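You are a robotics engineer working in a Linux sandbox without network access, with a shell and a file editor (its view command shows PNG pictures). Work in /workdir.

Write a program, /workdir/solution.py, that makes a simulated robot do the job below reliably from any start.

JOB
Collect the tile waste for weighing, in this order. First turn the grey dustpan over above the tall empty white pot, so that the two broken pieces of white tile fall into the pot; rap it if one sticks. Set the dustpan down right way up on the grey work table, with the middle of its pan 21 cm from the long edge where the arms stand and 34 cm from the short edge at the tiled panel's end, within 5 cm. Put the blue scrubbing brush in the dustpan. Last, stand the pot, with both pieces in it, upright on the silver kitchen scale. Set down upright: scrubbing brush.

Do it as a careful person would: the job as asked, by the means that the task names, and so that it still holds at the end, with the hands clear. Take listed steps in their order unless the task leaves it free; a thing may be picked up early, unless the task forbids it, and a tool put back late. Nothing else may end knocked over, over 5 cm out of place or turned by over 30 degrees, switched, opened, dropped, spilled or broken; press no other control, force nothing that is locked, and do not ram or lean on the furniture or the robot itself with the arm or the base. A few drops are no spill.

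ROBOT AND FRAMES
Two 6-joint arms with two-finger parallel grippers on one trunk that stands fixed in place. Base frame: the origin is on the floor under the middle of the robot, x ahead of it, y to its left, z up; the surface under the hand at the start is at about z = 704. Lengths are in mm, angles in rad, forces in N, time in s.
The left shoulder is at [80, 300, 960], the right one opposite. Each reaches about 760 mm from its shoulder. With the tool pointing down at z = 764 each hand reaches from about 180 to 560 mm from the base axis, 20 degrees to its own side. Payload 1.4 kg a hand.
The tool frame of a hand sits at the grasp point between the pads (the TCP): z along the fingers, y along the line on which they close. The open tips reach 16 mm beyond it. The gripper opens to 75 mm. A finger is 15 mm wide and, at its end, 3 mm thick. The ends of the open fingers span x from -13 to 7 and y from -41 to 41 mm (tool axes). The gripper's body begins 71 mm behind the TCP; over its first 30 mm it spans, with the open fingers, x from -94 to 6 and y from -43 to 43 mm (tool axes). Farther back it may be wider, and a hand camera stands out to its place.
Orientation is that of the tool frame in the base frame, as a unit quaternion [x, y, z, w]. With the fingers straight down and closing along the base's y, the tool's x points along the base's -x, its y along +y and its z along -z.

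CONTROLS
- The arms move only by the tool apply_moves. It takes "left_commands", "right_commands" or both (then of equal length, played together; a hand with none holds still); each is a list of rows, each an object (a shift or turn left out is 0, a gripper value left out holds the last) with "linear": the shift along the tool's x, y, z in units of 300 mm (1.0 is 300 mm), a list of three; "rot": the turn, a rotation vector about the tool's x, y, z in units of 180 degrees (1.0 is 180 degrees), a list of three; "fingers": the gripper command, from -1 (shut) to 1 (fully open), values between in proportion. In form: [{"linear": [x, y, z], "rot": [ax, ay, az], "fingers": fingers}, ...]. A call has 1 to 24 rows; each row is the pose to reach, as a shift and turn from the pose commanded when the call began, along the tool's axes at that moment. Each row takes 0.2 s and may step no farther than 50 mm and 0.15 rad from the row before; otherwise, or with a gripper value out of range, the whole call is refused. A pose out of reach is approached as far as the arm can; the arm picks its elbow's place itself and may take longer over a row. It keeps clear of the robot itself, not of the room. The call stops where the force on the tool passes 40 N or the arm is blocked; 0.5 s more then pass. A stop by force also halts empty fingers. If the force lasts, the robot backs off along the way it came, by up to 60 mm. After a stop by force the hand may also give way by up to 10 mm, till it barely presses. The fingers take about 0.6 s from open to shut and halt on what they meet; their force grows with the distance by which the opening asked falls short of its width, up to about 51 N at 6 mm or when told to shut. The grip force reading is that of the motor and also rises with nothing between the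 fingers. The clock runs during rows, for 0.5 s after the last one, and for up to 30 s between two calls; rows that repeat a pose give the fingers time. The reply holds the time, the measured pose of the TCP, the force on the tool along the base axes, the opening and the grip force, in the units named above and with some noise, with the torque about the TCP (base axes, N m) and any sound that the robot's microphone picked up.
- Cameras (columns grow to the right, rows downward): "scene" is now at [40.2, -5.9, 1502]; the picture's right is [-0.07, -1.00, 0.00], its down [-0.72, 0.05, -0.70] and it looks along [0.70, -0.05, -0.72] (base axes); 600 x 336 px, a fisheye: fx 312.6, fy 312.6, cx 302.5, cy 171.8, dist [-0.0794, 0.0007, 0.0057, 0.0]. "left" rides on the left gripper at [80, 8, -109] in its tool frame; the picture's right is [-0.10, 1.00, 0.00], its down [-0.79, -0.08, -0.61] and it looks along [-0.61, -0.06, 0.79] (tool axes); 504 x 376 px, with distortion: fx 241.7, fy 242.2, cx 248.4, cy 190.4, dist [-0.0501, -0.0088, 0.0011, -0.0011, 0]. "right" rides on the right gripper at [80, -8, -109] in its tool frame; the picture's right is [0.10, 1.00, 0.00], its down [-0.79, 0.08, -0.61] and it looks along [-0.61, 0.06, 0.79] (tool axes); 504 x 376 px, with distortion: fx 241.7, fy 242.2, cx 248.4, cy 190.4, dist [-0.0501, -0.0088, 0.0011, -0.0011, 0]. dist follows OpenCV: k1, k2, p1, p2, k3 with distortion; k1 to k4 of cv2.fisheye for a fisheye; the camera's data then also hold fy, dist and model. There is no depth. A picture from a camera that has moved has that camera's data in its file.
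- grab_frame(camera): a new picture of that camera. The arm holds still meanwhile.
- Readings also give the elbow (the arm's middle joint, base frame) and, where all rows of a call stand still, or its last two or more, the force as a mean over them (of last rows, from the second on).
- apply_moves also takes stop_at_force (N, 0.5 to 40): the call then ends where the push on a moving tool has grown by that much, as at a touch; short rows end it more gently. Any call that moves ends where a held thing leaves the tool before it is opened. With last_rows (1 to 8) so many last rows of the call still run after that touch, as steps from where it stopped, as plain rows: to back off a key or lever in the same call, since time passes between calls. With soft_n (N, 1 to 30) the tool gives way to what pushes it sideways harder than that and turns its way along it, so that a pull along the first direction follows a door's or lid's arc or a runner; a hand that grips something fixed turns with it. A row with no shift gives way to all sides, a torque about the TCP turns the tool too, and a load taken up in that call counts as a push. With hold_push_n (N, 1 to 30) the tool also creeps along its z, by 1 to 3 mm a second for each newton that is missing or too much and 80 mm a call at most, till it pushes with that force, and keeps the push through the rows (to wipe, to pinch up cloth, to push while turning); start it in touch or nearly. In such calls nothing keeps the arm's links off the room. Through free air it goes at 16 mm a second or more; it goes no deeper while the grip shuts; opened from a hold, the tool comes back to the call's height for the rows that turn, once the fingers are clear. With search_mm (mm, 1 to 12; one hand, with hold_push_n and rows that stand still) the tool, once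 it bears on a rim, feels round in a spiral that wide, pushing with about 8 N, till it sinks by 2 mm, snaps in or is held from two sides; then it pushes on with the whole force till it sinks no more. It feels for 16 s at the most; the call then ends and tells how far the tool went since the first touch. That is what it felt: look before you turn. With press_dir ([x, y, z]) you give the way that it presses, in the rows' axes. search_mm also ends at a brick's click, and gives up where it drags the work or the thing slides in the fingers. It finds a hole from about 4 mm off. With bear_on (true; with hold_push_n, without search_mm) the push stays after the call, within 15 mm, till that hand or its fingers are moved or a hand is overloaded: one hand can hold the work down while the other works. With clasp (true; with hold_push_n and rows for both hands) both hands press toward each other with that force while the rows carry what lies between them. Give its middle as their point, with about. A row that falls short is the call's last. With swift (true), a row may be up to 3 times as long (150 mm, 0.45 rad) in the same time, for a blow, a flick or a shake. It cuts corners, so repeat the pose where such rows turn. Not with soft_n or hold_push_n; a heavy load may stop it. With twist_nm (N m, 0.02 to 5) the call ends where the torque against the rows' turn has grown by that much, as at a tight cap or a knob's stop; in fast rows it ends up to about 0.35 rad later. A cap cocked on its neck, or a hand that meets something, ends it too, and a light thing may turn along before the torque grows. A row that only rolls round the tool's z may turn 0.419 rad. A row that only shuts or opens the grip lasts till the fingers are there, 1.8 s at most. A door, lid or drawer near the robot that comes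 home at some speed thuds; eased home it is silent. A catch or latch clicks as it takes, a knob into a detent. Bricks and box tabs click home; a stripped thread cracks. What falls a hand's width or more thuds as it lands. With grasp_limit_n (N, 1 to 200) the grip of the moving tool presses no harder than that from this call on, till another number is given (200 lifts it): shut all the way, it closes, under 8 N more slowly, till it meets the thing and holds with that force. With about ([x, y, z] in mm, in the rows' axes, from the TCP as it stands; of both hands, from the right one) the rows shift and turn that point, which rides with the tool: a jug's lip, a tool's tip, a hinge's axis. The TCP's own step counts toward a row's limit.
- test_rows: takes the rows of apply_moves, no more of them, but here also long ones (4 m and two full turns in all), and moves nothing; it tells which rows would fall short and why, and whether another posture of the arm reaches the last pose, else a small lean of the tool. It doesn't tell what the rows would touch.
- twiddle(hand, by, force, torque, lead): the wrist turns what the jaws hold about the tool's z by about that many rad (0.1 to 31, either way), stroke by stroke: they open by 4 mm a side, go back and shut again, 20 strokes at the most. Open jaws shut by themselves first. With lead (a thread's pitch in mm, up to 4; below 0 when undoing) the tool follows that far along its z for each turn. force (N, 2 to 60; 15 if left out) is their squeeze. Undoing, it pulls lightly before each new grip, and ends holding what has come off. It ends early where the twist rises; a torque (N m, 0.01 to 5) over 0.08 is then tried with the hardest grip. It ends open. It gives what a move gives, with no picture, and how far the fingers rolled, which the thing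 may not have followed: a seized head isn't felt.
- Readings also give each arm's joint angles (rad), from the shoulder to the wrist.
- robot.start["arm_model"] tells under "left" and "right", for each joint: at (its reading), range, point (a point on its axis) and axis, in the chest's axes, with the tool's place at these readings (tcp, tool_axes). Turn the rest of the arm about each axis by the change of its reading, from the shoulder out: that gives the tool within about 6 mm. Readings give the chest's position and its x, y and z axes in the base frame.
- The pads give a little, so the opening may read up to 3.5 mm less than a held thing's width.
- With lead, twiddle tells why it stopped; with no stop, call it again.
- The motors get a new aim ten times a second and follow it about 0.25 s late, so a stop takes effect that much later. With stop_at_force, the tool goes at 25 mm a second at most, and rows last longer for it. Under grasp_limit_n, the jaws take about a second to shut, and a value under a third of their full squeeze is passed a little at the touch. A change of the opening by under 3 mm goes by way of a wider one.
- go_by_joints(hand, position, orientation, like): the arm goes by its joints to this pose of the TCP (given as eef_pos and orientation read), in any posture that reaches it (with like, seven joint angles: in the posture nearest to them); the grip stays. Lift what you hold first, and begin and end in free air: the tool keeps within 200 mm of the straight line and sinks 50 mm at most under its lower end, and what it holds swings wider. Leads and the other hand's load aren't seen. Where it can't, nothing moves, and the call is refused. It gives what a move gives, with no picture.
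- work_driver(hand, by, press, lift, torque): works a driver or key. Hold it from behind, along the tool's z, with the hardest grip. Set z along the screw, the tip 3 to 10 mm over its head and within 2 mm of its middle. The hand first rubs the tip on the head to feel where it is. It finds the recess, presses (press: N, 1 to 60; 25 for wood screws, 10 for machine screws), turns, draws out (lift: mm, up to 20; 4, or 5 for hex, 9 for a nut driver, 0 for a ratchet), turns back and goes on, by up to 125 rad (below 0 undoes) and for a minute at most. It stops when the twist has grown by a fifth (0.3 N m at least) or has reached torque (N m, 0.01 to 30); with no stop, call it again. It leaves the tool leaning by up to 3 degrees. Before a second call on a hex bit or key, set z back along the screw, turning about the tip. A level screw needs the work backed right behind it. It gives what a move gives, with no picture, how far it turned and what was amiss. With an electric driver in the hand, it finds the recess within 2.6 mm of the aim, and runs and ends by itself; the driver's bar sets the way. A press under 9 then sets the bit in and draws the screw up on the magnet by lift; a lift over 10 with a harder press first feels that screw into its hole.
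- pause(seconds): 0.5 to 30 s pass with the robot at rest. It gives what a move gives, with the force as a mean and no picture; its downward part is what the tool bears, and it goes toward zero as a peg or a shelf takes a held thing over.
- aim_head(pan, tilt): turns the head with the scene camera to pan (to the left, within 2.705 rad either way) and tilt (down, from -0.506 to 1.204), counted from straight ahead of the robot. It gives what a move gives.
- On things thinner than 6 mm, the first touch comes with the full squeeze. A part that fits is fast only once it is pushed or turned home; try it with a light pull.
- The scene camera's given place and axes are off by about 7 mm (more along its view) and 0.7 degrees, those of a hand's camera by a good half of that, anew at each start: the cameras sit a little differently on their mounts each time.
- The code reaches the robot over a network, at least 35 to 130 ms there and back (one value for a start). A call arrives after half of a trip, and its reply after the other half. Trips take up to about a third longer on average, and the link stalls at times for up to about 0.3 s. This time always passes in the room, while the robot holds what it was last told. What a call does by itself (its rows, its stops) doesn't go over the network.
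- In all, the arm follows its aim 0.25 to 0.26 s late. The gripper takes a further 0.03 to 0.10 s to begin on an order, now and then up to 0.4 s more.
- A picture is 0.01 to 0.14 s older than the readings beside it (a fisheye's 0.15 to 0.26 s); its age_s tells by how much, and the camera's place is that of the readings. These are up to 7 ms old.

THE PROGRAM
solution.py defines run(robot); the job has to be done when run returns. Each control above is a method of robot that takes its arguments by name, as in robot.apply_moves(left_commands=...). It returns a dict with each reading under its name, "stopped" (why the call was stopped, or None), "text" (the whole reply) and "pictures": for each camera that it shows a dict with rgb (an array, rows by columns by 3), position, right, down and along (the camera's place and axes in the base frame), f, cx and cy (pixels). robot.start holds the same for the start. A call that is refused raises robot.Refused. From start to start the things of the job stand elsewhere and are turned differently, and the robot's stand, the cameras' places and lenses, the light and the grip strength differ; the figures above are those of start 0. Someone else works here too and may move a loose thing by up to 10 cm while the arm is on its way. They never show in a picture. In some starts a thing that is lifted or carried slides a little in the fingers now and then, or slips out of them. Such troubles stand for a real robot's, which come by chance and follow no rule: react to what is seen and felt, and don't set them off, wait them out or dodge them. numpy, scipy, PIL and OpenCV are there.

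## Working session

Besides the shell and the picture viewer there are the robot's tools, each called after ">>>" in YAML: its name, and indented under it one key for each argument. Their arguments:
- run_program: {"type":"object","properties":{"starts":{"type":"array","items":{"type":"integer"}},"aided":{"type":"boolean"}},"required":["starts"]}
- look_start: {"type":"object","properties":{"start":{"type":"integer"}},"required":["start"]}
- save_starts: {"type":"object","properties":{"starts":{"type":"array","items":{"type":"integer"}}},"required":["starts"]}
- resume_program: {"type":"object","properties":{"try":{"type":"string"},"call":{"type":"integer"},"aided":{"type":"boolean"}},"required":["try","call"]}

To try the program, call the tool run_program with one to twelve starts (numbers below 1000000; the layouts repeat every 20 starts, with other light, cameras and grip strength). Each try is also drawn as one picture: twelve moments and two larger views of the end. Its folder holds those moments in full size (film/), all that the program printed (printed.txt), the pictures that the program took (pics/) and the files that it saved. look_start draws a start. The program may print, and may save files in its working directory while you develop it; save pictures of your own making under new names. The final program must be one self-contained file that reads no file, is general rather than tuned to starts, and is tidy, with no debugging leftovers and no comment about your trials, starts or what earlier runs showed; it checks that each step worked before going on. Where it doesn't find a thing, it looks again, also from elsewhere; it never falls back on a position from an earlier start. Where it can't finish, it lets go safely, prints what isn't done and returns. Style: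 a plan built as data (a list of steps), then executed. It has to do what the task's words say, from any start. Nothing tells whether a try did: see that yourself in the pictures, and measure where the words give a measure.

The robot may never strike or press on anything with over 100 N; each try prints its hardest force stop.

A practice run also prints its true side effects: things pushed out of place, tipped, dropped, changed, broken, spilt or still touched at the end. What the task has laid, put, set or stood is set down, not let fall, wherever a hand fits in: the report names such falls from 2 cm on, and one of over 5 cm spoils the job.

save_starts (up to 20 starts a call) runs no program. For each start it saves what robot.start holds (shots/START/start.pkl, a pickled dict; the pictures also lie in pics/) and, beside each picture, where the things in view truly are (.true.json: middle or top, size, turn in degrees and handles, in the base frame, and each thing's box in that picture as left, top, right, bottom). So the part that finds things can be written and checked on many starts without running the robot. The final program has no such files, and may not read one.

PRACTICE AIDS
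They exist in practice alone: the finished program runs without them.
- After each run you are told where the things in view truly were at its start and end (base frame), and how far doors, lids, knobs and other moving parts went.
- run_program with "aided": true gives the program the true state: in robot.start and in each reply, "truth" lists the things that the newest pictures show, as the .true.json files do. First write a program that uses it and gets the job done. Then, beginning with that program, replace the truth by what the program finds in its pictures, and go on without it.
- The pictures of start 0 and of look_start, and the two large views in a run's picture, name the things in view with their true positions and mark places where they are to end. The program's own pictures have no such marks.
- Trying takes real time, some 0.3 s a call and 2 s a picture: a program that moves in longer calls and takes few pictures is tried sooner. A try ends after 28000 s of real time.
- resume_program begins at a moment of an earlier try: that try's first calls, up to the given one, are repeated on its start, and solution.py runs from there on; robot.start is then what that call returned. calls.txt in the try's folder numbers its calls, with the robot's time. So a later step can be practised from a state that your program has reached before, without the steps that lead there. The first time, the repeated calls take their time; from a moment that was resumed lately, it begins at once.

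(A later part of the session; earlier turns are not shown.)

>>> run_program:
  starts: [180,181,185,186,189,191,150,200,201,202,203,204]
  aided: true

```text
start 180: the program ran to its end; ended at 222 s after 118 calls; force stops 0; side effects: none; picture: runs/038_start180/film.png
truly, at the start (base frame, mm): dustpan middle [442.0, 205.0, 736.0], turned 0.0 degrees; mixing pot middle [442.0, -35.0, 769.0], turned -3.0 degrees; broken tile piece middle [550.0, 162.0, 714.0], turned -90.0 degrees; broken tile piece middle [462.0, 170.0, 711.0], turned -90.0 degrees; work table front strip top [380.0, -20.0, 704.0], turned -90.0 degrees; scrubbing brush middle [342.0, 474.0, 746.0], turned -160.0 degrees; dustpan top [480.0, 205.0, 709.0], turned 0.0 degrees; kitchen scale pan top [398.0, -265.0, 722.0], turned -90.0 degrees; kitchen scale middle [380.0, -265.0, 713.0], turned -90.0 degrees; kitchen scale tare button middle [294.0, -320.0, 723.0], slid to -0.0 (shut 0.0, open 2.0); rubber mallet middle [600.0, -175.0, 733.0], turned -87.0 degrees; tiling sponge middle [630.0, 475.0, 727.0]; notched spreader middle [600.0, -574.0, 739.0], turned -86.0 degrees; suction lifter middle [380.0, -690.0, 760.0], turned -90.0 degrees
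truly, at the end (base frame, mm): dustpan middle [425.0, 238.0, 736.0], turned -1.0 degrees; mixing pot middle [407.0, -270.0, 787.0], turned -41.0 degrees; broken tile piece middle [404.0, -273.0, 737.0], turned -120.0 degrees; work table front strip top [380.0, -20.0, 704.0], turned -90.0 degrees; scrubbing brush middle [460.0, 243.0, 750.0], turned -92.0 degrees; dustpan top [463.0, 237.0, 709.0], turned -1.0 degrees; lifter lever middle [359.0, -690.0, 766.0], turned to 48.0 degrees (shut 48.0, open 0.0); suction lifter middle [380.0, -690.0, 760.0], turned -90.0 degrees; grout float middle [380.0, -870.0, 739.0], turned -98.0 degrees
truly, parts that move: kitchen scale tare button slides from 0 (shut) to 2 (open) mm: -0 at the start, -0 to -0 on the way, -0 at the end; lifter lever turns from 48 (shut) to 0 (open) degrees: 48 at the start, 48 to 48 on the way, 48 at the end
forced slip 17 [-44. 140.  63.]
Trouble: the brush left the fingers.
Done.

start 181: the program ran to its end; ended at 246 s after 140 calls; force stops 0; side effects: none; picture: runs/038_start181/film.png
truly, at the start (base frame, mm): dustpan middle [542.0, 70.0, 736.0], turned 0.0 degrees; mixing pot middle [516.0, -196.0, 769.0], turned -126.0 degrees; broken tile piece middle [650.0, 27.0, 714.0], turned -90.0 degrees; broken tile piece middle [562.0, 35.0, 711.0], turned -90.0 degrees; work table front strip top [480.0, -70.0, 704.0], turned -90.0 degrees; scrubbing brush middle [520.0, 443.0, 746.0], turned 116.0 degrees; dustpan top [580.0, 70.0, 709.0], turned 0.0 degrees; kitchen scale pan top [498.0, -400.0, 722.0], turned -90.0 degrees; kitchen scale middle [480.0, -400.0, 713.0], turned -90.0 degrees; kitchen scale tare button middle [394.0, -455.0, 723.0], slid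 to -0.0 (shut 0.0, open 2.0); rubber mallet middle [700.0, -310.0, 733.0], turned -87.0 degrees; tiling sponge middle [730.0, 425.0, 727.0]
truly, at the end (base frame, mm): dustpan middle [516.0, 189.0, 736.0], turned 0.0 degrees; mixing pot middle [508.0, -412.0, 787.0], turned -161.0 degrees; work table front strip top [480.0, -70.0, 704.0], turned -90.0 degrees; scrubbing brush middle [552.0, 186.0, 750.0], turned 90.0 degrees; dustpan top [554.0, 189.0, 709.0], turned 0.0 degrees; kitchen scale pan top [498.0, -400.0, 722.0], turned -90.0 degrees; kitchen scale tare button middle [394.0, -455.0, 723.0], slid to -0.0 (shut 0.0, open 2.0); lifter lever middle [459.0, -740.0, 766.0], turned to 48.0 degrees (shut 48.0, open 0.0); suction lifter middle [480.0, -740.0, 760.0], turned -90.0 degrees; kitchen scale middle [480.0, -400.0, 713.0], turned -90.0 degrees
truly, parts that move: kitchen scale tare button slides from 0 (shut) to 2 (open) mm: -0 at the start, -0 to -0 on the way, -0 at the end; lifter lever turns from 48 (shut) to 0 (open) degrees: 48 at the start, 48 to 48 on the way, 48 at the end
forced slip -4 [-44. 118.  63.]
Trouble: the brush left the fingers.
Done.

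start 185: the program ran to its end; ended at 207 s after 118 calls; force stops 0; side effects: none; picture: runs/038_start185/film.png
truly, at the start (base frame, mm): dustpan middle [442.0, 256.0, 736.0], turned 0.0 degrees; mixing pot middle [429.0, -19.0, 769.0], turned -42.0 degrees; broken tile piece middle [550.0, 213.0, 714.0], turned -90.0 degrees; broken tile piece middle [462.0, 221.0, 711.0], turned -90.0 degrees; work table front strip top [380.0, -20.0, 704.0], turned -90.0 degrees; scrubbing brush middle [503.0, 505.0, 746.0], turned 85.0 degrees; dustpan top [480.0, 256.0, 709.0], turned 0.0 degrees; kitchen scale pan top [398.0, -214.0, 722.0], turned -90.0 degrees; kitchen scale middle [380.0, -214.0, 713.0], turned -90.0 degrees; kitchen scale tare button middle [294.0, -269.0, 723.0], slid to -0.0 (shut 0.0, open 2.0); rubber mallet middle [600.0, -124.0, 733.0], turned -87.0 degrees; tiling sponge middle [630.0, 475.0, 727.0]; notched spreader middle [600.0, -574.0, 739.0], turned -86.0 degrees; lifter lever middle [359.0, -690.0, 766.0], turned to 48.0 degrees (shut 48.0, open 0.0); suction lifter middle [380.0, -690.0, 760.0], turned -90.0 degrees
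truly, at the end (base frame, mm): dustpan middle [423.0, 243.0, 736.0], turned 0.0 degrees; mixing pot middle [409.0, -220.0, 787.0], turned -69.0 degrees; broken tile piece middle [422.0, -229.0, 737.0], turned 177.0 degrees; work table front strip top [380.0, -20.0, 704.0], turned -90.0 degrees; scrubbing brush middle [462.0, 241.0, 750.0], turned 89.0 degrees; dustpan top [461.0, 242.0, 709.0], turned 0.0 degrees; lifter lever middle [359.0, -690.0, 766.0], turned to 48.0 degrees (shut 48.0, open 0.0); suction lifter middle [380.0, -690.0, 760.0], turned -90.0 degrees; grout float middle [380.0, -870.0, 739.0], turned -98.0 degrees; notched spreader middle [600.0, -574.0, 739.0], turned -86.0 degrees
truly, parts that move: kitchen scale tare button slides from 0 (shut) to 2 (open) mm: -0 at the start, -0 to -0 on the way, -0 at the end; lifter lever turns from 48 (shut) to 0 (open) degrees: 48 at the start, 48 to 48 on the way, 48 at the end
forced slip -8 [-44. 113.  63.]
Trouble: the brush left the fingers.
Done.

start 186: the program ran to its end; ended at 213 s after 118 calls; force stops 0; side effects: none; picture: runs/038_start186/film.png
truly, at the start (base frame, mm): dustpan middle [542.0, 197.0, 736.0], turned 0.0 degrees; mixing pot middle [498.0, -72.0, 769.0], turned 143.0 degrees; broken tile piece middle [650.0, 154.0, 714.0], turned -90.0 degrees; broken tile piece middle [562.0, 162.0, 711.0], turned -90.0 degrees; work table front strip top [480.0, -70.0, 704.0], turned -90.0 degrees; scrubbing brush middle [509.0, 456.0, 746.0], turned 118.0 degrees; dustpan top [580.0, 197.0, 709.0], turned 0.0 degrees; kitchen scale pan top [498.0, -273.0, 722.0], turned -90.0 degrees; kitchen scale tare button middle [394.0, -328.0, 723.0], slid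 to -0.0 (shut 0.0, open 2.0); kitchen scale middle [480.0, -273.0, 713.0], turned -90.0 degrees; rubber mallet middle [700.0, -183.0, 733.0], turned -87.0 degrees; tiling sponge middle [730.0, 425.0, 727.0]
truly, at the end (base frame, mm): dustpan middle [509.0, 189.0, 736.0], turned 0.0 degrees; mixing pot middle [508.0, -279.0, 787.0], turned 118.0 degrees; broken tile piece middle [522.0, -163.0, 718.0], turned -85.0 degrees; work table front strip top [480.0, -70.0, 704.0], turned -90.0 degrees; scrubbing brush middle [560.0, 185.0, 750.0], turned 88.0 degrees; dustpan top [546.0, 189.0, 709.0], turned 0.0 degrees; lifter lever middle [459.0, -740.0, 766.0], turned to 48.0 degrees (shut 48.0, open 0.0); suction lifter middle [480.0, -740.0, 760.0], turned -90.0 degrees
truly, parts that move: kitchen scale tare button slides from 0 (shut) to 2 (open) mm: -0 at the start, -0 to -0 on the way, -0 at the end; lifter lever turns from 48 (shut) to 0 (open) degrees: 48 at the start, 48 to 48 on the way, 48 at the end
forced slip 17 [-44. 140.  63.]
Trouble: the brush left the fingers.
Not done: a piece of tile lies on the table, not in the pot

start 189: the program ran to its end; ended at 275 s after 160 calls; force stops 0; side effects: none; picture: runs/038_start189/film.png
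truly, at the start (base frame, mm): dustpan middle [527.0, 100.0, 736.0], turned 0.0 degrees; mixing pot middle [522.0, -185.0, 769.0], turned 5.0 degrees; broken tile piece middle [635.0, 57.0, 714.0], turned -90.0 degrees; broken tile piece middle [547.0, 65.0, 711.0], turned -90.0 degrees; work table front strip top [430.0, -70.0, 704.0], turned -90.0 degrees; scrubbing brush middle [413.0, 446.0, 746.0], turned 59.0 degrees; dustpan top [565.0, 100.0, 709.0], turned 0.0 degrees; kitchen scale pan top [483.0, -370.0, 722.0], turned -90.0 degrees; kitchen scale middle [465.0, -370.0, 713.0], turned -90.0 degrees; kitchen scale tare button middle [379.0, -425.0, 723.0], slid to -0.0 (shut 0.0, open 2.0); rubber mallet middle [685.0, -280.0, 733.0], turned -87.0 degrees; tiling sponge middle [680.0, 425.0, 727.0]; notched spreader middle [650.0, -624.0, 739.0], turned -86.0 degrees
truly, at the end (base frame, mm): dustpan middle [463.0, 190.0, 736.0], turned -1.0 degrees; mixing pot middle [488.0, -377.0, 787.0], turned -12.0 degrees; work table front strip top [430.0, -70.0, 704.0], turned -90.0 degrees; scrubbing brush middle [505.0, 187.0, 750.0], turned 88.0 degrees; dustpan top [501.0, 190.0, 709.0], turned -1.0 degrees; lifter lever middle [409.0, -740.0, 766.0], turned to 48.0 degrees (shut 48.0, open 0.0); suction lifter middle [430.0, -740.0, 760.0], turned -90.0 degrees; kitchen scale middle [465.0, -370.0, 713.0], turned -90.0 degrees
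truly, parts that move: kitchen scale tare button slides from 0 (shut) to 2 (open) mm: -0 at the start, -0 to -0 on the way, -0 at the end; lifter lever turns from 48 (shut) to 0 (open) degrees: 48 at the start, 48 to 48 on the way, 48 at the end
Trouble: the brush is not where it was.
forced slip 40 [-44. 161.  63.]
Trouble: the brush left the fingers.
Done.

start 191: the program ran to its end; ended at 211 s after 114 calls; force stops 0; side effects: none; picture: runs/038_start191/film.png
truly, at the start (base frame, mm): dustpan middle [492.0, 197.0, 736.0], turned 0.0 degrees; mixing pot middle [478.0, -55.0, 769.0], turned -155.0 degrees; broken tile piece middle [600.0, 154.0, 714.0], turned -90.0 degrees; broken tile piece middle [512.0, 162.0, 711.0], turned -90.0 degrees; work table front strip top [430.0, -20.0, 704.0], turned -90.0 degrees; scrubbing brush middle [388.0, 485.0, 746.0], turned 135.0 degrees; dustpan top [530.0, 197.0, 709.0], turned 0.0 degrees; kitchen scale pan top [448.0, -273.0, 722.0], turned -90.0 degrees; kitchen scale tare button middle [344.0, -328.0, 723.0], slid to -0.0 (shut 0.0, open 2.0); kitchen scale middle [430.0, -273.0, 713.0], turned -90.0 degrees; rubber mallet middle [650.0, -183.0, 733.0], turned -87.0 degrees; tiling sponge middle [680.0, 475.0, 727.0]; notched spreader middle [650.0, -574.0, 739.0], turned -86.0 degrees; lifter lever middle [409.0, -690.0, 766.0], turned to 48.0 degrees (shut 48.0, open 0.0); suction lifter middle [430.0, -690.0, 760.0], turned -90.0 degrees
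truly, at the end (base frame, mm): dustpan middle [468.0, 236.0, 736.0], turned -1.0 degrees; mixing pot middle [456.0, -277.0, 787.0], turned 175.0 degrees; work table front strip top [430.0, -20.0, 704.0], turned -90.0 degrees; scrubbing brush middle [506.0, 241.0, 750.0], turned 88.0 degrees; dustpan top [506.0, 236.0, 709.0], turned -1.0 degrees; lifter lever middle [409.0, -690.0, 766.0], turned to 48.0 degrees (shut 48.0, open 0.0); suction lifter middle [430.0, -690.0, 760.0], turned -90.0 degrees; grout float middle [430.0, -870.0, 739.0], turned -98.0 degrees
truly, parts that move: kitchen scale tare button slides from 0 (shut) to 2 (open) mm: -0 at the start, -0 to -0 on the way, -0 at the end; lifter lever turns from 48 (shut) to 0 (open) degrees: 48 at the start, 48 to 48 on the way, 48 at the end
forced slip -32 [-44.  92.  63.]
Trouble: the brush left the fingers.
Done.

start 150: the program ran to its end; ended at 323 s after 145 calls; force stops 0; side effects: brush tipped; brush was dropped, not set down; scrubbing brush was let fall 8 cm into its place; picture: runs/038_start150/film.png
truly, at the start (base frame, mm): dustpan middle [492.0, 84.0, 736.0], turned 0.0 degrees; mixing pot middle [493.0, -184.0, 769.0], turned -103.0 degrees; broken tile piece middle [600.0, 41.0, 714.0], turned -90.0 degrees; broken tile piece middle [512.0, 49.0, 711.0], turned -90.0 degrees; work table front strip top [430.0, -120.0, 704.0], turned -90.0 degrees; scrubbing brush middle [445.0, 402.0, 746.0], turned -156.0 degrees; dustpan top [530.0, 84.0, 709.0], turned 0.0 degrees; kitchen scale pan top [448.0, -386.0, 722.0], turned -90.0 degrees; kitchen scale middle [430.0, -386.0, 713.0], turned -90.0 degrees; kitchen scale tare button middle [344.0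, -441.0, 723.0], slid to -0.0 (shut 0.0, open 2.0); rubber mallet middle [650.0, -296.0, 733.0], turned -87.0 degrees; tiling sponge middle [680.0, 375.0, 727.0]
truly, at the end (base frame, mm): dustpan middle [473.0, 142.0, 736.0], turned 0.0 degrees; mixing pot middle [445.0, -135.0, 769.0], turned -94.0 degrees; broken tile piece middle [454.0, -119.0, 719.0], turned -32.0 degrees; scrubbing brush middle [524.0, 332.0, 730.0], turned -165.0 degrees; dustpan top [511.0, 142.0, 709.0], turned 0.0 degrees; kitchen scale pan top [448.0, -386.0, 722.0], turned -90.0 degrees; kitchen scale tare button middle [344.0, -441.0, 723.0], slid to -0.0 (shut 0.0, open 2.0); lifter lever middle [409.0, -790.0, 766.0], turned to 48.0 degrees (shut 48.0, open 0.0); kitchen scale middle [430.0, -386.0, 713.0], turned -90.0 degrees; suction lifter middle [430.0, -790.0, 760.0], turned -90.0 degrees
truly, parts that move: kitchen scale tare button slides from 0 (shut) to 2 (open) mm: -0 at the start, -0 to -0 on the way, -0 at the end; lifter lever turns from 48 (shut) to 0 (open) degrees: 48 at the start, 48 to 48 on the way, 48 at the end
forced slip 65 [-44. 189.  63.]
Trouble: the brush left the fingers.
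Trouble: the brush is not where it was.
Trouble: the brush is not where it was.
Trouble: the brush is not where it was.
Trouble: the brush is not where it was.
Trouble: the brush is not where it was.
Trouble: the brush is not where it was.
Trouble: the brush is not where it was.
Not done: put the brush in the dustpan; stand the pot on the scale

start 200: the program ran to its end; ended at 320 s after 118 calls; force stops 0; side effects: none; picture: runs/038_start200/film.png
truly, at the start (base frame, mm): dustpan middle [442.0, 205.0, 736.0], turned 0.0 degrees; mixing pot middle [442.0, -35.0, 769.0], turned -3.0 degrees; broken tile piece middle [550.0, 162.0, 714.0], turned -90.0 degrees; broken tile piece middle [462.0, 170.0, 711.0], turned -90.0 degrees; work table front strip top [380.0, -20.0, 704.0], turned -90.0 degrees; scrubbing brush middle [342.0, 474.0, 746.0], turned -160.0 degrees; dustpan top [480.0, 205.0, 709.0], turned 0.0 degrees; kitchen scale pan top [398.0, -265.0, 722.0], turned -90.0 degrees; kitchen scale middle [380.0, -265.0, 713.0], turned -90.0 degrees; kitchen scale tare button middle [294.0, -320.0, 723.0], slid to -0.0 (shut 0.0, open 2.0); rubber mallet middle [600.0, -175.0, 733.0], turned -87.0 degrees; tiling sponge middle [630.0, 475.0, 727.0]; notched spreader middle [600.0, -574.0, 739.0], turned -86.0 degrees; suction lifter middle [380.0, -690.0, 760.0], turned -90.0 degrees
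truly, at the end (base frame, mm): dustpan middle [421.0, 243.0, 736.0], turned -1.0 degrees; mixing pot middle [446.0, -45.0, 769.0], turned -3.0 degrees; broken tile piece middle [453.0, -50.0, 712.0], turned -129.0 degrees; broken tile piece middle [471.0, -75.0, 742.0], turned -26.0 degrees; work table front strip top [380.0, -20.0, 704.0], turned -90.0 degrees; scrubbing brush middle [407.0, 337.0, 794.0], turned -90.0 degrees; dustpan top [459.0, 243.0, 709.0], turned -1.0 degrees; kitchen scale pan top [398.0, -265.0, 722.0], turned -90.0 degrees; lifter lever middle [359.0, -690.0, 766.0], turned to 48.0 degrees (shut 48.0, open 0.0); suction lifter middle [380.0, -690.0, 760.0], turned -90.0 degrees; grout float middle [380.0, -870.0, 739.0], turned -98.0 degrees
truly, parts that move: kitchen scale tare button slides from 0 (shut) to 2 (open) mm: -0 at the start, -0 to -0 on the way, -0 at the end; lifter lever turns from 48 (shut) to 0 (open) degrees: 48 at the start, 48 to 48 on the way, 48 at the end
forced slip -35 [-44.  84.  63.]
Trouble: the brush left the fingers.
Trouble: the brush is not where it was.
Trouble: the brush is not where it was.
Trouble: the brush is not where it was.
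Trouble: the brush is not where it was.
Trouble: the brush is not where it was.
Trouble: the brush is not where it was.
Trouble: the brush is not where it was.
Not done: put the brush in the dustpan; stand the pot on the scale

start 201: the program ran to its end; ended at 248 s after 142 calls; force stops 0; side effects: none; picture: runs/038_start201/film.png
truly, at the start (base frame, mm): dustpan middle [542.0, 70.0, 736.0], turned 0.0 degrees; mixing pot middle [516.0, -196.0, 769.0], turned -126.0 degrees; broken tile piece middle [650.0, 27.0, 714.0], turned -90.0 degrees; broken tile piece middle [562.0, 35.0, 711.0], turned -90.0 degrees; work table front strip top [480.0, -70.0, 704.0], turned -90.0 degrees; scrubbing brush middle [520.0, 443.0, 746.0], turned 116.0 degrees; dustpan top [580.0, 70.0, 709.0], turned 0.0 degrees; kitchen scale pan top [498.0, -400.0, 722.0], turned -90.0 degrees; kitchen scale middle [480.0, -400.0, 713.0], turned -90.0 degrees; kitchen scale tare button middle [394.0, -455.0, 723.0], slid to -0.0 (shut 0.0, open 2.0); rubber mallet middle [700.0, -310.0, 733.0], turned -87.0 degrees; tiling sponge middle [730.0, 425.0, 727.0]
truly, at the end (base frame, mm): dustpan middle [514.0, 187.0, 736.0], turned 0.0 degrees; mixing pot middle [508.0, -409.0, 787.0], turned -154.0 degrees; work table front strip top [480.0, -70.0, 704.0], turned -90.0 degrees; scrubbing brush middle [561.0, 185.0, 750.0], turned 89.0 degrees; dustpan top [551.0, 187.0, 709.0], turned 0.0 degrees; kitchen scale pan top [498.0, -400.0, 722.0], turned -90.0 degrees; kitchen scale tare button middle [394.0, -455.0, 723.0], slid to -0.0 (shut 0.0, open 2.0); lifter lever middle [459.0, -740.0, 766.0], turned to 48.0 degrees (shut 48.0, open 0.0);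 suction lifter middle [480.0, -740.0, 760.0], turned -90.0 degrees; kitchen scale middle [480.0, -400.0, 713.0], turned -90.0 degrees
truly, parts that move: kitchen scale tare button slides from 0 (shut) to 2 (open) mm: -0 at the start, -0 to -0 on the way, -0 at the end; lifter lever turns from 48 (shut) to 0 (open) degrees: 48 at the start, 48 to 48 on the way, 48 at the end
forced slip 21 [-44. 144.  63.]
Trouble: the brush left the fingers.
Done.

start 202: the program ran to its end; ended at 342 s after 148 calls; force stops 0; side effects: brush tipped; brush was dropped, not set down; scrubbing brush was let fall 6 cm into its place; picture: runs/038_start202/film.png
truly, at the start (base frame, mm): dustpan middle [442.0, 148.0, 736.0], turned 0.0 degrees; mixing pot middle [438.0, -151.0, 769.0], turned 176.0 degrees; broken tile piece middle [550.0, 105.0, 714.0], turned -90.0 degrees; broken tile piece middle [462.0, 113.0, 711.0], turned -90.0 degrees; work table front strip top [380.0, -70.0, 704.0], turned -90.0 degrees; scrubbing brush middle [320.0, 444.0, 746.0], turned -31.0 degrees; dustpan top [480.0, 148.0, 709.0], turned 0.0 degrees; kitchen scale pan top [398.0, -322.0, 722.0], turned -90.0 degrees; kitchen scale middle [380.0, -322.0, 713.0], turned -90.0 degrees; kitchen scale tare button middle [294.0, -377.0, 723.0], slid to -0.0 (shut 0.0, open 2.0); rubber mallet middle [600.0, -232.0, 733.0], turned -87.0 degrees; tiling sponge middle [630.0, 425.0, 727.0]; notched spreader middle [600.0, -624.0, 739.0], turned -86.0 degrees
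truly, at the end (base frame, mm): dustpan middle [416.0, 186.0, 736.0], turned 0.0 degrees; mixing pot middle [423.0, -137.0, 769.0], turned -179.0 degrees; broken tile piece middle [435.0, -153.0, 715.0], turned 180.0 degrees; broken tile piece middle [400.0, -138.0, 733.0], turned -78.0 degrees; work table front strip top [380.0, -70.0, 704.0], turned -90.0 degrees; scrubbing brush middle [364.0, 389.0, 730.0], turned -35.0 degrees; dustpan top [454.0, 186.0, 709.0], turned 0.0 degrees; kitchen scale pan top [398.0, -322.0, 722.0], turned -90.0 degrees; lifter lever middle [359.0, -740.0, 766.0], turned to 48.0 degrees (shut 48.0, open 0.0); suction lifter middle [380.0, -740.0, 760.0], turned -90.0 degrees; kitchen scale middle [380.0, -322.0, 713.0], turned -90.0 degrees; grout float middle [380.0, -920.0, 739.0], turned -98.0 degrees
truly, parts that move: kitchen scale tare button slides from 0 (shut) to 2 (open) mm: -0 at the start, -0 to -0 on the way, -0 at the end; lifter lever turns from 48 (shut) to 0 (open) degrees: 48 at the start, 48 to 48 on the way, 48 at the end
forced slip 65 [-44. 190.  63.]
Trouble: the brush left the fingers.
Trouble: the brush is not where it was.
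Trouble: the brush is not where it was.
Trouble: the brush is not where it was.
Trouble: the brush is not where it was.
Trouble: the brush is not where it was.
Trouble: the brush is not where it was.
Trouble: the brush is not where it was.
Not done: put the brush in the dustpan; stand the pot on the scale

start 203: the program ran to its end; ended at 280 s after 163 calls; force stops 0; side effects: none; picture: runs/038_start203/film.png
truly, at the start (base frame, mm): dustpan middle [542.0, 15.0, 736.0], turned 0.0 degrees; mixing pot middle [500.0, -222.0, 769.0], turned 32.0 degrees; broken tile piece middle [650.0, -28.0, 714.0], turned -90.0 degrees; broken tile piece middle [562.0, -20.0, 711.0], turned -90.0 degrees; work table front strip top [480.0, -120.0, 704.0], turned -90.0 degrees; scrubbing brush middle [478.0, 392.0, 746.0], turned -26.0 degrees; dustpan top [580.0, 15.0, 709.0], turned 0.0 degrees; kitchen scale pan top [498.0, -455.0, 722.0], turned -90.0 degrees; kitchen scale middle [480.0, -455.0, 713.0], turned -90.0 degrees; kitchen scale tare button middle [394.0, -510.0, 723.0], slid to -0.0 (shut 0.0, open 2.0); tiling sponge middle [730.0, 375.0, 727.0]; rubber mallet middle [700.0, -365.0, 733.0], turned -87.0 degrees
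truly, at the end (base frame, mm): dustpan middle [517.0, 139.0, 736.0], turned 0.0 degrees; mixing pot middle [511.0, -465.0, 787.0], turned -8.0 degrees; broken tile piece middle [507.0, -337.0, 708.0], turned 10.0 degrees; work table front strip top [480.0, -120.0, 704.0], turned -90.0 degrees; scrubbing brush middle [573.0, 141.0, 750.0], turned -90.0 degrees; dustpan top [555.0, 139.0, 709.0], turned 0.0 degrees; kitchen scale pan top [498.0, -455.0, 722.0], turned -90.0 degrees; kitchen scale tare button middle [394.0, -510.0, 723.0], slid to -0.0 (shut 0.0, open 2.0); kitchen scale middle [480.0, -455.0, 713.0], turned -90.0 degrees; lifter lever middle [459.0, -790.0, 766.0], turned to 48.0 degrees (shut 48.0, open 0.0); suction lifter middle [480.0, -790.0, 760.0], turned -90.0 degrees
truly, parts that move: kitchen scale tare button slides from 0 (shut) to 2 (open) mm: -0 at the start, -0 to -0 on the way, -0 at the end; lifter lever turns from 48 (shut) to 0 (open) degrees: 48 at the start, 48 to 48 on the way, 48 at the end
forced slip -32 [-44.  87.  63.]
Trouble: the brush left the fingers.
Trouble: the brush is not where it was.
Not done: a piece of tile lies on the table, not in the pot

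start 204: the program ran to its end; ended at 203 s after 113 calls; force stops 0; side effects: none; picture: runs/038_start204/film.png
truly, at the start (base frame, mm): dustpan middle [476.0, 150.0, 736.0], turned 0.0 degrees; mixing pot middle [442.0, -82.0, 769.0], turned 146.0 degrees; broken tile piece middle [584.0, 107.0, 714.0], turned -90.0 degrees; broken tile piece middle [496.0, 115.0, 711.0], turned -90.0 degrees; work table front strip top [380.0, -20.0, 704.0], turned -90.0 degrees; scrubbing brush middle [354.0, 495.0, 746.0], turned 179.0 degrees; dustpan top [514.0, 150.0, 709.0], turned 0.0 degrees; kitchen scale pan top [432.0, -320.0, 722.0], turned -90.0 degrees; kitchen scale middle [414.0, -320.0, 713.0], turned -90.0 degrees; kitchen scale tare button middle [328.0, -375.0, 723.0], slid to -0.0 (shut 0.0, open 2.0); rubber mallet middle [634.0, -230.0, 733.0], turned -87.0 degrees; tiling sponge middle [630.0, 475.0, 727.0]; notched spreader middle [600.0, -574.0, 739.0], turned -86.0 degrees; lifter lever middle [359.0, -690.0, 766.0], turned to 48.0 degrees (shut 48.0, open 0.0); suction lifter middle [380.0, -690.0, 760.0], turned -90.0 degrees
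truly, at the end (base frame, mm): dustpan middle [423.0, 243.0, 736.0], turned -1.0 degrees; mixing pot middle [438.0, -324.0, 787.0], turned 105.0 degrees; broken tile piece middle [444.0, -328.0, 737.0], turned -130.0 degrees; work table front strip top [380.0, -20.0, 704.0], turned -90.0 degrees; scrubbing brush middle [463.0, 253.0, 750.0], turned -91.0 degrees; dustpan top [460.0, 242.0, 709.0], turned -1.0 degrees; lifter lever middle [359.0, -690.0, 766.0], turned to 48.0 degrees (shut 48.0, open 0.0); suction lifter middle [380.0, -690.0, 760.0], turned -90.0 degrees; grout float middle [380.0, -870.0, 739.0], turned -98.0 degrees; kitchen scale middle [414.0, -320.0, 713.0], turned -90.0 degrees; notched spreader middle [600.0, -574.0, 739.0], turned -86.0 degrees
truly, parts that move: kitchen scale tare button slides from 0 (shut) to 2 (open) mm: -0 at the start, -0 to -0 on the way, -0 at the end; lifter lever turns from 48 (shut) to 0 (open) degrees: 48 at the start, 48 to 48 on the way, 48 at the end
forced slip 61 [-44. 182.  63.]
Trouble: the brush left the fingers.
Done.
```

```bash
cd /workdir; python3 chk.py 038; for s in 186 203; do echo == $s; grep -E "tip_pan|TRUE|pieces|empty_pan" runs/038_start$s/full.txt | grep -v "^  PIC" | cut -c1-250 | sed -E 's/ F \[.*ease [-0-9.]+ [-0-9.]+//' ; done
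```

```text
038_start150 in in pan[11. -8.] br[ 13. 190.  21.]t106 pot[ -3. 251.  47.] q 0.71 0.55 0.23 9 reach 0 | forced slip 65 [-44 189 63] brush left the fingers. brush is not where it was. brush is not where it was. brush is not where it was. brush is not where it was. brush is not where it was. brush is not where it was. brush is not where it was. Not done: put the brush in the dustpan; stand the pot on the scale
038_start180 in in pan[ 13. -13.] br[-3.  6. 41.]t0 pot[ 9. -5. 65.] q 0.72 0.5 0.24 0.92 reach 0 | forced slip 17 [-44 140 63] brush left the fingers. Done.
038_start181 in in pan[  4. -11.] br[-2. -3. 41.]t0 pot[ 10. -12.  65.] q 0.65 0.52 0.55 0.79 reach 0 | forced slip -4 [-44 118 63] brush left the fingers. Done.
038_start185 in in pan[11. -8.] br[ 1. -1. 41.]t0 pot[11. -6. 65.] q 0.66 0.51 0.29 0.84 reach 0 | forced slip -8 [-44 113 63] brush left the fingers. Done.
038_start186 in [ 14. 116. -69.] pan[ -4. -11.] br[14. -4. 41.]t0 pot[10. -6. 65.] q 0.66 0.55 0.69 0.8 reach 0 | forced slip 17 [-44 140 63] brush left the fingers. Not done: a piece of tile lies on the table, not in the pot
038_start189 in in pan[  1. -10.] br[ 4. -3. 41.]t0 pot[ 5. -7. 65.] q 0.7 0.54 0.12 0.84 reach 0 | brush is not where it was. forced slip 40 [-44 161 63] brush left the fingers. Done.
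038_start191 in in pan[  6. -14.] br[ 0.  5. 41.]t0 pot[ 8. -4. 65.] q 0.69 0.56 0.61 0.84 reach 0 | forced slip -32 [-44 92 63] brush left the fingers. Done.
038_start200 in in pan[ 9. -7.] br[-52.  94.  85.]t0 pot[ 48. 220.  47.] q 0.69 0.53 0.23 9 reach 0 | forced slip -35 [-44 84 63] brush left the fingers. brush is not where it was. brush is not where it was. brush is not where it was. brush is not where it was. brush is not where it was. brush is not where it was. brush is not where it was. Not done: put the brush in the dustpan; stand the pot on the scale
038_start201 in in pan[  1. -13.] br[10. -2. 41.]t0 pot[10. -9. 65.] q 0.69 0.46 0.7 0.75 reach 1 | forced slip 21 [-44 144 63] brush left the fingers. Done.
038_start202 in in pan[  4. -14.] br[-90. 203.  21.]t106 pot[ 25. 185.  47.] q 0.67 0.55 0.15 9 reach 11 | forced slip 65 [-44 190 63] brush left the fingers. brush is not where it was. brush is not where it was. brush is not where it was. brush is not where it was. brush is not where it was. brush is not where it was. brush is not where it was. Not done: put the brush in the dustpan; stand the pot on the scale
038_start203 in [ -4. 128. -79.] pan[  5. -11.] br[18.  2. 41.]t0 pot[ 13. -10.  65.] q 0.65 0.55 0.29 0.78 reach 1 | forced slip -32 [-44 87 63] brush left the fingers. brush is not where it was. Not done: a piece of tile lies on the table, not in the pot
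038_start204 in in pan[10. -8.] br[ 3. 11. 41.]t0 pot[ 6. -4. 65.] q 0.69 0.53 0.61 0.91 reach 0 | forced slip 61 [-44 182 63] brush left the fingers. Done.
== 186
    pieces [[66.0, -35.0, 9.0], [-12.0, -35.0, 9.0]]
  22.4 l empty_pan/lift_pan/pick/fingers 2 [228.9 577 976.8] [59.6 -30 0.1] w 44.0 
  25.2 l empty_pan/lift_pan/pick/move 11 [499.4 266.2 867.2] [0.9 -41.7 -0.5] w 44.0 
  26.4 l empty_pan/lift_pan/pick/move 3 [505.9 258.8 821.5] [-0.1 -42.8 0.1] w 44.0 
  29.6 l empty_pan/lift_pan/pick/move 4 [530.2 313.3 788.1] [0.4 -42.5 0.4] w 44.0 
  32.4 l empty_pan/lift_pan/pick/move 4 [547.3 315.9 732.5] [-0.6 -42.4 1 ] w 44.0 
  34.3 l empty_pan/lift_pan/pick/fingers 2 [549.8 317.1 732.6] [-0.7 -42.7 1.3] w 2.6 
  35.9 l empty_pan/lift_pan/move 5 [542.4 323.3 759.3] [2.4 -41.1 -3.2] w 2.6 
      TRUE pan [-0.1 1.8 -3.6] corner [206 151 -96] tri in pan [70 -42 10] pot [143 231 -90] quad in pan [-17 -34 7] pot [56 239 -90]
  37.8 l empty_pan/lift_pan/carry/move 6 [539 324.6 906.2] [0.6 -41.8 -0.2] w 2.6 
      TRUE pan [0 1 -0] corner [204 156 41] tri in pan [70 -43 10] pot [141 235 51] quad in pan [-17 -35 8] pot [54 243 50]
  40.9 l empty_pan/tip_pan/carry/move 8 [387.6 156.9 904.3] [-27.9 -41.6 5 ] w 2.6 
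      TRUE pan [-25.4 1.1 3.9] corner [-37 -78 22] tri in pan [70 -42 10] pot [-100 1 37] quad in pan [-17 -34 8] pot [-187 9 37]
  42.5 l empty_pan/tip_pan/settle/move 2 [387.2 150.3 909.6] [-23.1 -41.7 0.8] w 2.6 
      TRUE pan [-23 1 -0.3] corner [-28 -77 43] tri in pan [70 -43 9] pot [-91 2 51] quad in pan [-17 -35 6] pot [-178 10 50]
  43.9 l empty_pan/tip_pan/carry/move 4 [397.5 145.1 933.5] [-22.7 -30.8 -0.8] w 2.6 
      TRUE pan [-23.5 12 -1.1] corner [-25 -81 42] tri in pan [70 -42 9] pot [-86 -1 62] quad in pan [-18 -35 7] pot [-172 6 78]
  45.5 l empty_pan/tip_pan/settle/move 1 [396.6 144 930.5] [-22.9 -30.4 -0.5] w 2.6 
      TRUE pan [-22.6 12.6 -3.1] corner [-24 -78 42] tri in pan [70 -44 8] pot [-86 0 58] quad in pan [-18 -34 6] pot [-172 10 75]
  49.3 l empty_pan/tip_pan/carry/move 16 [425.5 133.7 962.8] [-23.4 -13.7 -0.7] w 2.6 heard: thud
      TRUE pan [-23.9 29.1 -1.7] corner [-19 -81 32] tri in pan [224 -34 -123] pot [-1 3 -122] quad in pan [62 -32 8] pot [-79 9 71]
  51.1 l empty_pan/tip_pan/carry/move 6 [410.7 153 926.8] [-27.8 -28 -0.1] w 2.6 
      TRUE pan [-27.5 14.7 -1.8] corner [-34 -82 30] tri in pan [203 -33 -135] pot [-1 3 -122] quad in pan [61 -33 7] pot [-102 8 51]
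  54.0 l empty_pan/tip_pan/carry/move 11 [546.8 143.7 1058.3] [-58.6 -27.8 31.9] w 2.6 
      TRUE pan [-38.9 9.8 27.4] corner [38 -3 59] tri in pan [124 -202 -166] pot [-2 2 -122] quad in pan [61 -88 9] pot [-29 23 93]
  56.4 l empty_pan/tip_pan/carry/move 9 [540.6 78.6 1111 ] [-77.6 -15.2 51.7] w 2.6 
      TRUE pan [-47.6 13.1 49.7] corner [30 -2 34] tri in pan [137 -241 -105] pot [-2 2 -122] quad in pan [62 -89 9] pot [-32 13 80]
  57.9 l empty_pan/tip_pan/settle/move 1 [541.7 72.7 1110.5] [-77.1 -15.1 54.4] w 2.6 
      TRUE pan [-45.7 12.3 52 ] corner [43 6 28] tri in pan [121 -248 -92] pot [-2 2 -122] quad in pan [62 -88 9] pot [-20 21 74]
  58.8 l empty_pan/tip_pan/settle/move 1 [541.1 73.3 1109.7] [-77 -15 54.5] w 2.6 
      TRUE pan [-45.5 12 52 ] corner [43 7 29] tri in pan [121 -249 -92] pot [-2 2 -122] quad in pan [62 -89 8] pot [-21 22 73]
    pieces [[66.0, -88.0, 9.0]]
  61.4 l empty_pan/tip_pan/carry/move 8 [538 34.3 1139.6] [-88.1 -2.7 68.7] w 2.6 
      TRUE pan [-51.2 14.6 71.4] corner [43 49 20] tri in pan [125 -278 -2] pot [-2 2 -122] quad in pan [63 -89 9] pot [-16 52 71]
  63.7 l empty_pan/tip_pan/carry/move 7 [497.8 -16.3 1161 ] [-88.1 8 80.4] w 2.6 
      TRUE pan [-48.2 15 87.9] corner [59 59 38] tri in pan [115 -294 52] pot [-2 2 -122] quad in pan [62 -89 8] pot [-2 54 88]
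  65.1 l empty_pan/tip_pan/settle/move 2 [499.2 -17.6 1143.4] [-88.2 9.5 78.2] w 2.6 
      TRUE pan [-48.3 17.8 87.9] corner [46 57 16] tri in pan [129 -270 51] pot [-2 2 -122]
  67.1 l empty_pan/tip_pan/carry/move 7 [479.4 -56.5 1144.3] [-84.7 16.8 82.5] w 2.6 
      TRUE pan [-43.6 20.1 96.4] corner [55 56 19] tri in pan [128 -267 71] pot [-2 2 -122]
  69.5 l empty_pan/tip_pan/carry/move 9 [474.2 -90.5 1147.6] [-81 23.5 85.7] w 2.6 heard: thud
      TRUE pan [-37.8 22.7 104.1] corner [63 59 28] tri in pan [131 -267 96] pot [-2 2 -122]
  72.2 l empty_pan/tip_pan/carry/move 9 [470.2 -125.5 1136.5] [-80.5 31.7 86.5] w 2.6 
      TRUE pan [-34.7 28.1 111.7] corner [60 57 23] tri in pan [147 -247 110] pot [-2 2 -122]
  74.6 l empty_pan/tip_pan/carry/move 8 [468.3 -172.9 1126.3] [-92.6 42.9 80.5] w 2.6 
      TRUE pan [-40.1 39.2 117.5] corner [48 42 15] tri in pan [181 -226 100] pot [-2 2 -122]
  80.2 l empty_pan/carry/move 24 [471.4 180.6 1007.9] [-40.5 -33.5 22.3] w 2.6 
      TRUE pan [-27.1 7.2 17.6] corner [6 -11 51] tri in pan [147 -161 -167] pot [-1 3 -122]
  81.4 l empty_pan/carry/move 3 [415.1 193.1 938.1] [-26.1 -40.4 5.2] w 2.6 
      TRUE pan [-23 2.3 3.3] corner [-24 -28 55] tri in pan [163 -101 -176] pot [-1 3 -122]
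    pieces []
== 203
    pieces [[66.0, -34.0, 9.0], [-12.0, -34.0, 9.0]]
    pieces [[66.0, -34.0, 9.0], [-12.0, -34.0, 9.0]]
  56.7 l empty_pan/lift_pan/pick/fingers 2 [229.1 578.7 981.5] [59.7 -30.3 0.1] w 44.0 
  60.1 l empty_pan/lift_pan/pick/move 14 [481.1 88.6 865.2] [1.6 -41.9 -0.8] w 44.0 
  61.2 l empty_pan/lift_pan/pick/move 3 [485.6 83.3 821.1] [1.5 -42.3 -0.3] w 44.0 
  63.9 l empty_pan/lift_pan/pick/move 2 [466.7 63.6 822.3] [-5.2 -43.3 3.8] w 44.0 
  67.1 l empty_pan/lift_pan/pick/move 5 [526.2 122.2 810.1] [-4.6 -45.3 3.3] w 44.0 
  69.8 l empty_pan/lift_pan/pick/move 4 [539.1 126.1 738.7] [-4.2 -44 4.1] w 44.0 
  72.3 l empty_pan/lift_pan/pick/fingers 2 [543.9 127.8 741.8] [-4.6 -44.4 4.2] w 2.9 
  73.9 l empty_pan/lift_pan/move 5 [535.5 142.1 765.9] [-3 -42.9 2.1] w 2.9 
      TRUE pan [-0 1.8 -1 ] corner [283 69 -108] tri in pan [70 -42 9] pot [220 149 -99] quad in pan [-18 -35 8] pot [132 156 -98]
  75.9 l empty_pan/lift_pan/carry/move 7 [534.9 140.1 911.6] [-4.4 -43.5 3.8] w 2.9 
      TRUE pan [0.4 1.2 -0.1] corner [285 68 35] tri in pan [70 -43 9] pot [222 147 44] quad in pan [-18 -35 6] pot [134 155 43]
  78.8 l empty_pan/tip_pan/carry/move 8 [363.1 66.6 919 ] [-44 -43.3 7.3] w 2.9 
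      TRUE pan [-36.8 0.7 1.9] corner [-23 -84 36] tri in pan [69 -44 9] pot [-87 -6 48] quad in pan [-18 -36 7] pot [-174 2 47]
  80.2 l empty_pan/tip_pan/settle/move 1 [355.6 70.2 919.8] [-43.1 -43.3 5.4] w 2.9 
      TRUE pan [-38.1 1 0.4] corner [-34 -93 43] tri in pan [70 -42 9] pot [-96 -13 53] quad in pan [-17 -34 7] pot [-184 -6 52]
  81.5 l empty_pan/tip_pan/carry/move 4 [360.7 71 942 ] [-41.1 -32.3 4 ] w 2.9 
      TRUE pan [-36.6 11.9 1.4] corner [-36 -84 36] tri in pan [70 -42 11] pot [-96 -4 60] quad in pan [-17 -35 7] pot [-182 3 75]
  83.0 l empty_pan/tip_pan/settle/move 1 [367.7 69.7 934.6] [-41 -31.3 3.6] w 2.9 
      TRUE pan [-37.2 12.7 2.4] corner [-33 -82 25] tri in pan [71 -42 12] pot [-90 -3 52] quad in pan [-17 -36 9] pot [-176 3 69]
  86.6 l empty_pan/tip_pan/carry/move 15 [395.9 49.3 976.4] [-40.2 -15.3 2.1] w 2.9 heard: thud
      TRUE pan [-35.9 29 -0.6] corner [-31 -76 35] tri in pan [238 -43 -119] pot [2 2 -122] quad in pan [65 -40 8] pot [-87 6 73]
  88.4 l empty_pan/tip_pan/carry/move 6 [384.1 72.7 933.7] [-45.5 -29.1 3.3] w 2.9 
      TRUE pan [-40.8 15 -1.4] corner [-48 -82 27] tri in pan [220 -35 -128] pot [2 2 -122] quad in pan [64 -40 8] pot [-113 1 49]
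  91.1 l empty_pan/tip_pan/carry/move 11 [499.3 43.4 1065.3] [-71.8 -27.2 35.1] w 2.9 
      TRUE pan [-48 9.1 27.7] corner [23 1 57] tri in pan [141 -204 -159] pot [2 2 -122] quad in pan [62 -89 9] pot [-44 26 90]
  93.8 l empty_pan/tip_pan/carry/move 10 [491.7 -30.5 1120.8] [-94.9 -14.2 55.6] w 2.9 
      TRUE pan [-61.4 10.8 50.2] corner [26 -3 37] tri in pan [139 -242 -106] pot [1 3 -122] quad in pan [62 -90 7] pot [-39 14 78]
  95.0 l empty_pan/tip_pan/settle/move 1 [499.2 -38.8 1123.5] [-93.2 -15.4 56.9] w 2.9 
      TRUE pan [-59.6 9.8 51.3] corner [46 6 39] quad in pan [62 -88 9] pot [-19 21 82]
    pieces [[66.0, -89.0, 9.0]]
  97.6 l empty_pan/tip_pan/carry/move 8 [490.7 -86.5 1136.3] [-103.4 -0.4 70.4] w 2.9 
      TRUE pan [-65.1 13.5 71.5] corner [53 52 9] quad in pan [63 -89 9] pot [-7 55 58]
  98.6 l empty_pan/tip_pan/settle/move 1 [487.9 -82 1147.8] [-103.4 -1.2 71 ] w 2.9 
      TRUE pan [-65 12.5 71.5] corner [53 52 22] quad in pan [62 -89 9] pot [-9 55 71]
 100.4 l empty_pan/tip_pan/carry/move 6 [439.5 -122.6 1167.5] [-103.4 9.3 81.4] w 2.9 
      TRUE pan [-63.3 13.9 87.9] corner [68 63 37] quad in pan [62 -89 10] pot [8 55 86]
 101.2 l empty_pan/tip_pan/settle/move 1 [438.6 -123.5 1159.4] [-102.7 10.1 80.9] w 2.9 
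      TRUE pan [-62.6 14.4 87.9] corner [66 63 28]
 102.1 l empty_pan/tip_pan/settle/move 1 [438.3 -123 1149.4] [-102.7 10.7 80.1] w 2.9 
      TRUE pan [-62.6 15.7 87.9] corner [59 62 15]
 104.1 l empty_pan/tip_pan/carry/move 7 [412.6 -158.8 1149.5] [-99.2 18.4 84.8] w 2.9 
      TRUE pan [-58.1 18.3 97.4] corner [72 66 18]
 106.3 l empty_pan/tip_pan/carry/move 8 [399.1 -190.3 1150.3] [-95.8 25 87.9] w 2.9 heard: thud
      TRUE pan [-53.7 20.8 105 ] corner [82 68 27]
 108.7 l empty_pan/tip_pan/carry/move 9 [388.3 -224.9 1145.9] [-95.1 31.7 87.6] w 2.9 
      TRUE pan [-51.1 25.7 110.1] corner [82 59 23]
 109.7 l empty_pan/tip_pan/carry/move 8 [387.2 -227.2 1145.6] [-95.8 32.7 87.3] w 2.9 left hand out of reach, approached as far as the arm can: row 2 (row 2: joint 6 at its end (1 is at the shoulder
      TRUE pan [-50.8 26.3 110.2] corner [80 58 23]
 115.2 l empty_pan/carry/move 24 [432.4 77.6 1006 ] [-51 -32.2 21.8] w 2.9 
      TRUE pan [-35.1 9.6 15.3] corner [2 -15 43]
 116.3 l empty_pan/carry/move 3 [394.7 96.2 934.2] [-41 -39.3 5.7] w 2.9 
      TRUE pan [-35.8 4.8 1.4] corner [-27 -39 45]
    pieces []
```

```bash
cd /workdir; cat pourstat.py; cat exp3.py; cat toy5.py
```

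```text
import glob,re,sys,numpy as np
rows=[]
for r in sorted(sum([glob.glob('runs/'+p+'*') for p in sys.argv[1:]],[])):
    try: L=open(r+'/full.txt').read().split('\n')
    except: continue
    S=[]; q=None
    for i,l in enumerate(L):
        m=re.search(r'TRUE pan \[(.*?)\] corner \[(.*?)\]',l)
        if not m: continue
        e,c=[np.array(g.split(),float) for g in m.groups()]
        k=re.search(r'quad in pan \[(.*?)\] pot \[(.*?)\]',l)
        k=[np.array(g.split(),float) for g in k.groups()] if k else None
        if k and abs(k[0][2])<20 and e[2]>45: q=k[0]
        S.append((e,c,'thud' in L[i-1],q,k))
    T=[j for j,s in enumerate(S) if s[2] and s[0][2]>60]
    if not T: print(r[5:],'no thud'); continue
    j=T[0]; a,b=S[j-1],S[j]; q=b[3]
    print(r[5:],'roll %.0f-%.0f pitch %.0f'%(a[0][2],b[0][2],b[0][1]),'corner',((a[1]+b[1])/2).round(),'quad',q,'qx %.0f'%((a[1][0]+b[1][0])/2-(133-q[0])*.95+33*.32))

# the triangle in flight
def _fly(robot):
    job = Job(robot); job.review()
    if not pot_is_near(job): bring_pot_near(job); job.review()
    arm = job.left; lift_pan(job, POT_HEIGHT + 45); job.aim(arm, "pot")
    spout = (150, job.pieces[0][1] - 4, 0)
    tip_pan(job, TILT[:2], spout)
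    way = route([arm.tool] + [arm.tool_for(t.pose(job, spout)) for t in TILT[2:3]], 30, 3)
    out = []
    def rec(r):
        t = _note(r)
        if 'tri' not in t or 'dustpan' not in t: return False
        T = _pan6(t, arm.tool @ inv(arm.grasp)); e = Rotation.from_matrix(T[:3, :3]).as_euler('ZYX', degrees=True); Y = turn(-e[0])
        rim = np.array(_K['mixing pot']['centre']) + (0, 0, 65); c = place(T, (133, -40, 1)); q = t['tri']
        out.append(np.r_[r.get('time_s', -1), e[1:], place(Y, c - rim), place(Y, q['centre'] - c), q['tilt'], q['yaw'] - e[0], place(inv(T), q['centre'])])
        return q['centre'][2] < rim[2] - 80
    for a, b in zip(way, way[1:]):
        t = twist_between(np.eye(4), inv(a) @ b)
        r = robot.apply_moves(left_commands=[{"linear": list(k * t[:3] / 300), "rot": list(k * t[3:] / np.pi)} for k in (.5, 1)]); job.readings.update(r)
        done = rec(r)
        for _ in range(9):
            done = rec(robot.test_rows(left_commands=[{"linear": [0, 0, 0]}])) or done
        if done: break
    np.save('fly.npy', np.array(out))
_run = _fly
import mujoco, numpy as np, sys
from toy import mesh,R,QUAD
from collections import Counter
TRI=np.array([(x,y,z) for z in(-4,4) for x,y in((105,-20),(40,-2),(40,-86))],float); TRI-=TRI.mean(0)
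def model(dt=.002,tau=.004,zeta=1,n=16,th=2.5,mu=.35,mass=.08,boxes=False):
    ms=mesh('q',QUAD)+mesh('t',TRI); g=''
    for i in range(n):
        a=np.array([i,i+1])*2*np.pi/n
        ms+=mesh(f'p{i}',[(r*np.cos(t),r*np.sin(t),z) for t in a for r,z in((67,130),(67-th,130),(54,0),(54-th,0))]); g+=f'<geom type="mesh" mesh="p{i}" mass="{mass*.8/n}"/>'
    g+=f'<geom type="cylinder" size=".053 .002" pos="0 0 .002" mass="{mass*.2}"/>'
    return mujoco.MjModel.from_xml_string(f'''<mujoco><option timestep="{dt}" cone="elliptic" impratio="10" integrator="implicitfast"><flag multiccd="enable"/></option><default><geom friction="{mu} .005 .0001" solref="{tau} {zeta}" solimp=".95 .99 .001"/></default><asset>{ms}</asset><worldbody><geom type="box" size="1 1 .02" pos="0 0 -.02"/>
<body><freejoint/><geom type="mesh" mesh="q" density="2200"/></body><body pos="0 0 .008"><freejoint/><geom type="mesh" mesh="t" density="2200"/></body><body><freejoint/>{g}</body></worldbody></mujoco>''')
def drop(m,corner,rng):
    d=mujoco.MjData(m); d.qpos[10:14]=R.from_euler('z',rng.uniform(0,6.3)).as_quat(scalar_first=True)
    d.qpos[:3]=(np.array(corner)+(-62,-41,24+130))/1000
    r=R.from_euler('ZYX',[rng.normal(0,5),18+rng.normal(0,3),165+rng.normal(0,6)],degrees=True); d.qpos[3:7]=r.as_quat(scalar_first=True)
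    d.qvel[:3]=np.array((0,-.22,-.6))+rng.normal(0,.03,3); d.qvel[3:6]=np.array((19,0,0))+rng.normal(0,1.5,3)
    top=0; landed=False
    for k in range(int(.9/m.opt.timestep)):
        mujoco.mj_step(m,d); landed|=d.qpos[2]<.05
        if landed: top=max(top,d.qpos[2])
    return np.hypot(*(d.qpos[:2]-d.qpos[14:16]))>.06,top*1000,np.hypot(*d.qpos[14:16])*1000,landed
if __name__=='__main__':
    rng=np.random.default_rng(0)
    for dt,tau,z in((.002,.004,1),(.002,.01,1),(.002,.02,1),(.001,.002,1),(.002,.006,.5),(.004,.008,1),(.004,.01,1)):
        m=model(dt,tau,z); o=np.array([drop(m,rng.normal((55,50,25),8),rng) for _ in range(120)])
        print(dt,tau,z,'out',o[:,0].sum(),'bounce pct',np.percentile(o[:,1],[50,90,99,100]).round(),'pot',np.percentile(o[:,2],[10,50,90]).round(),flush=True)
```

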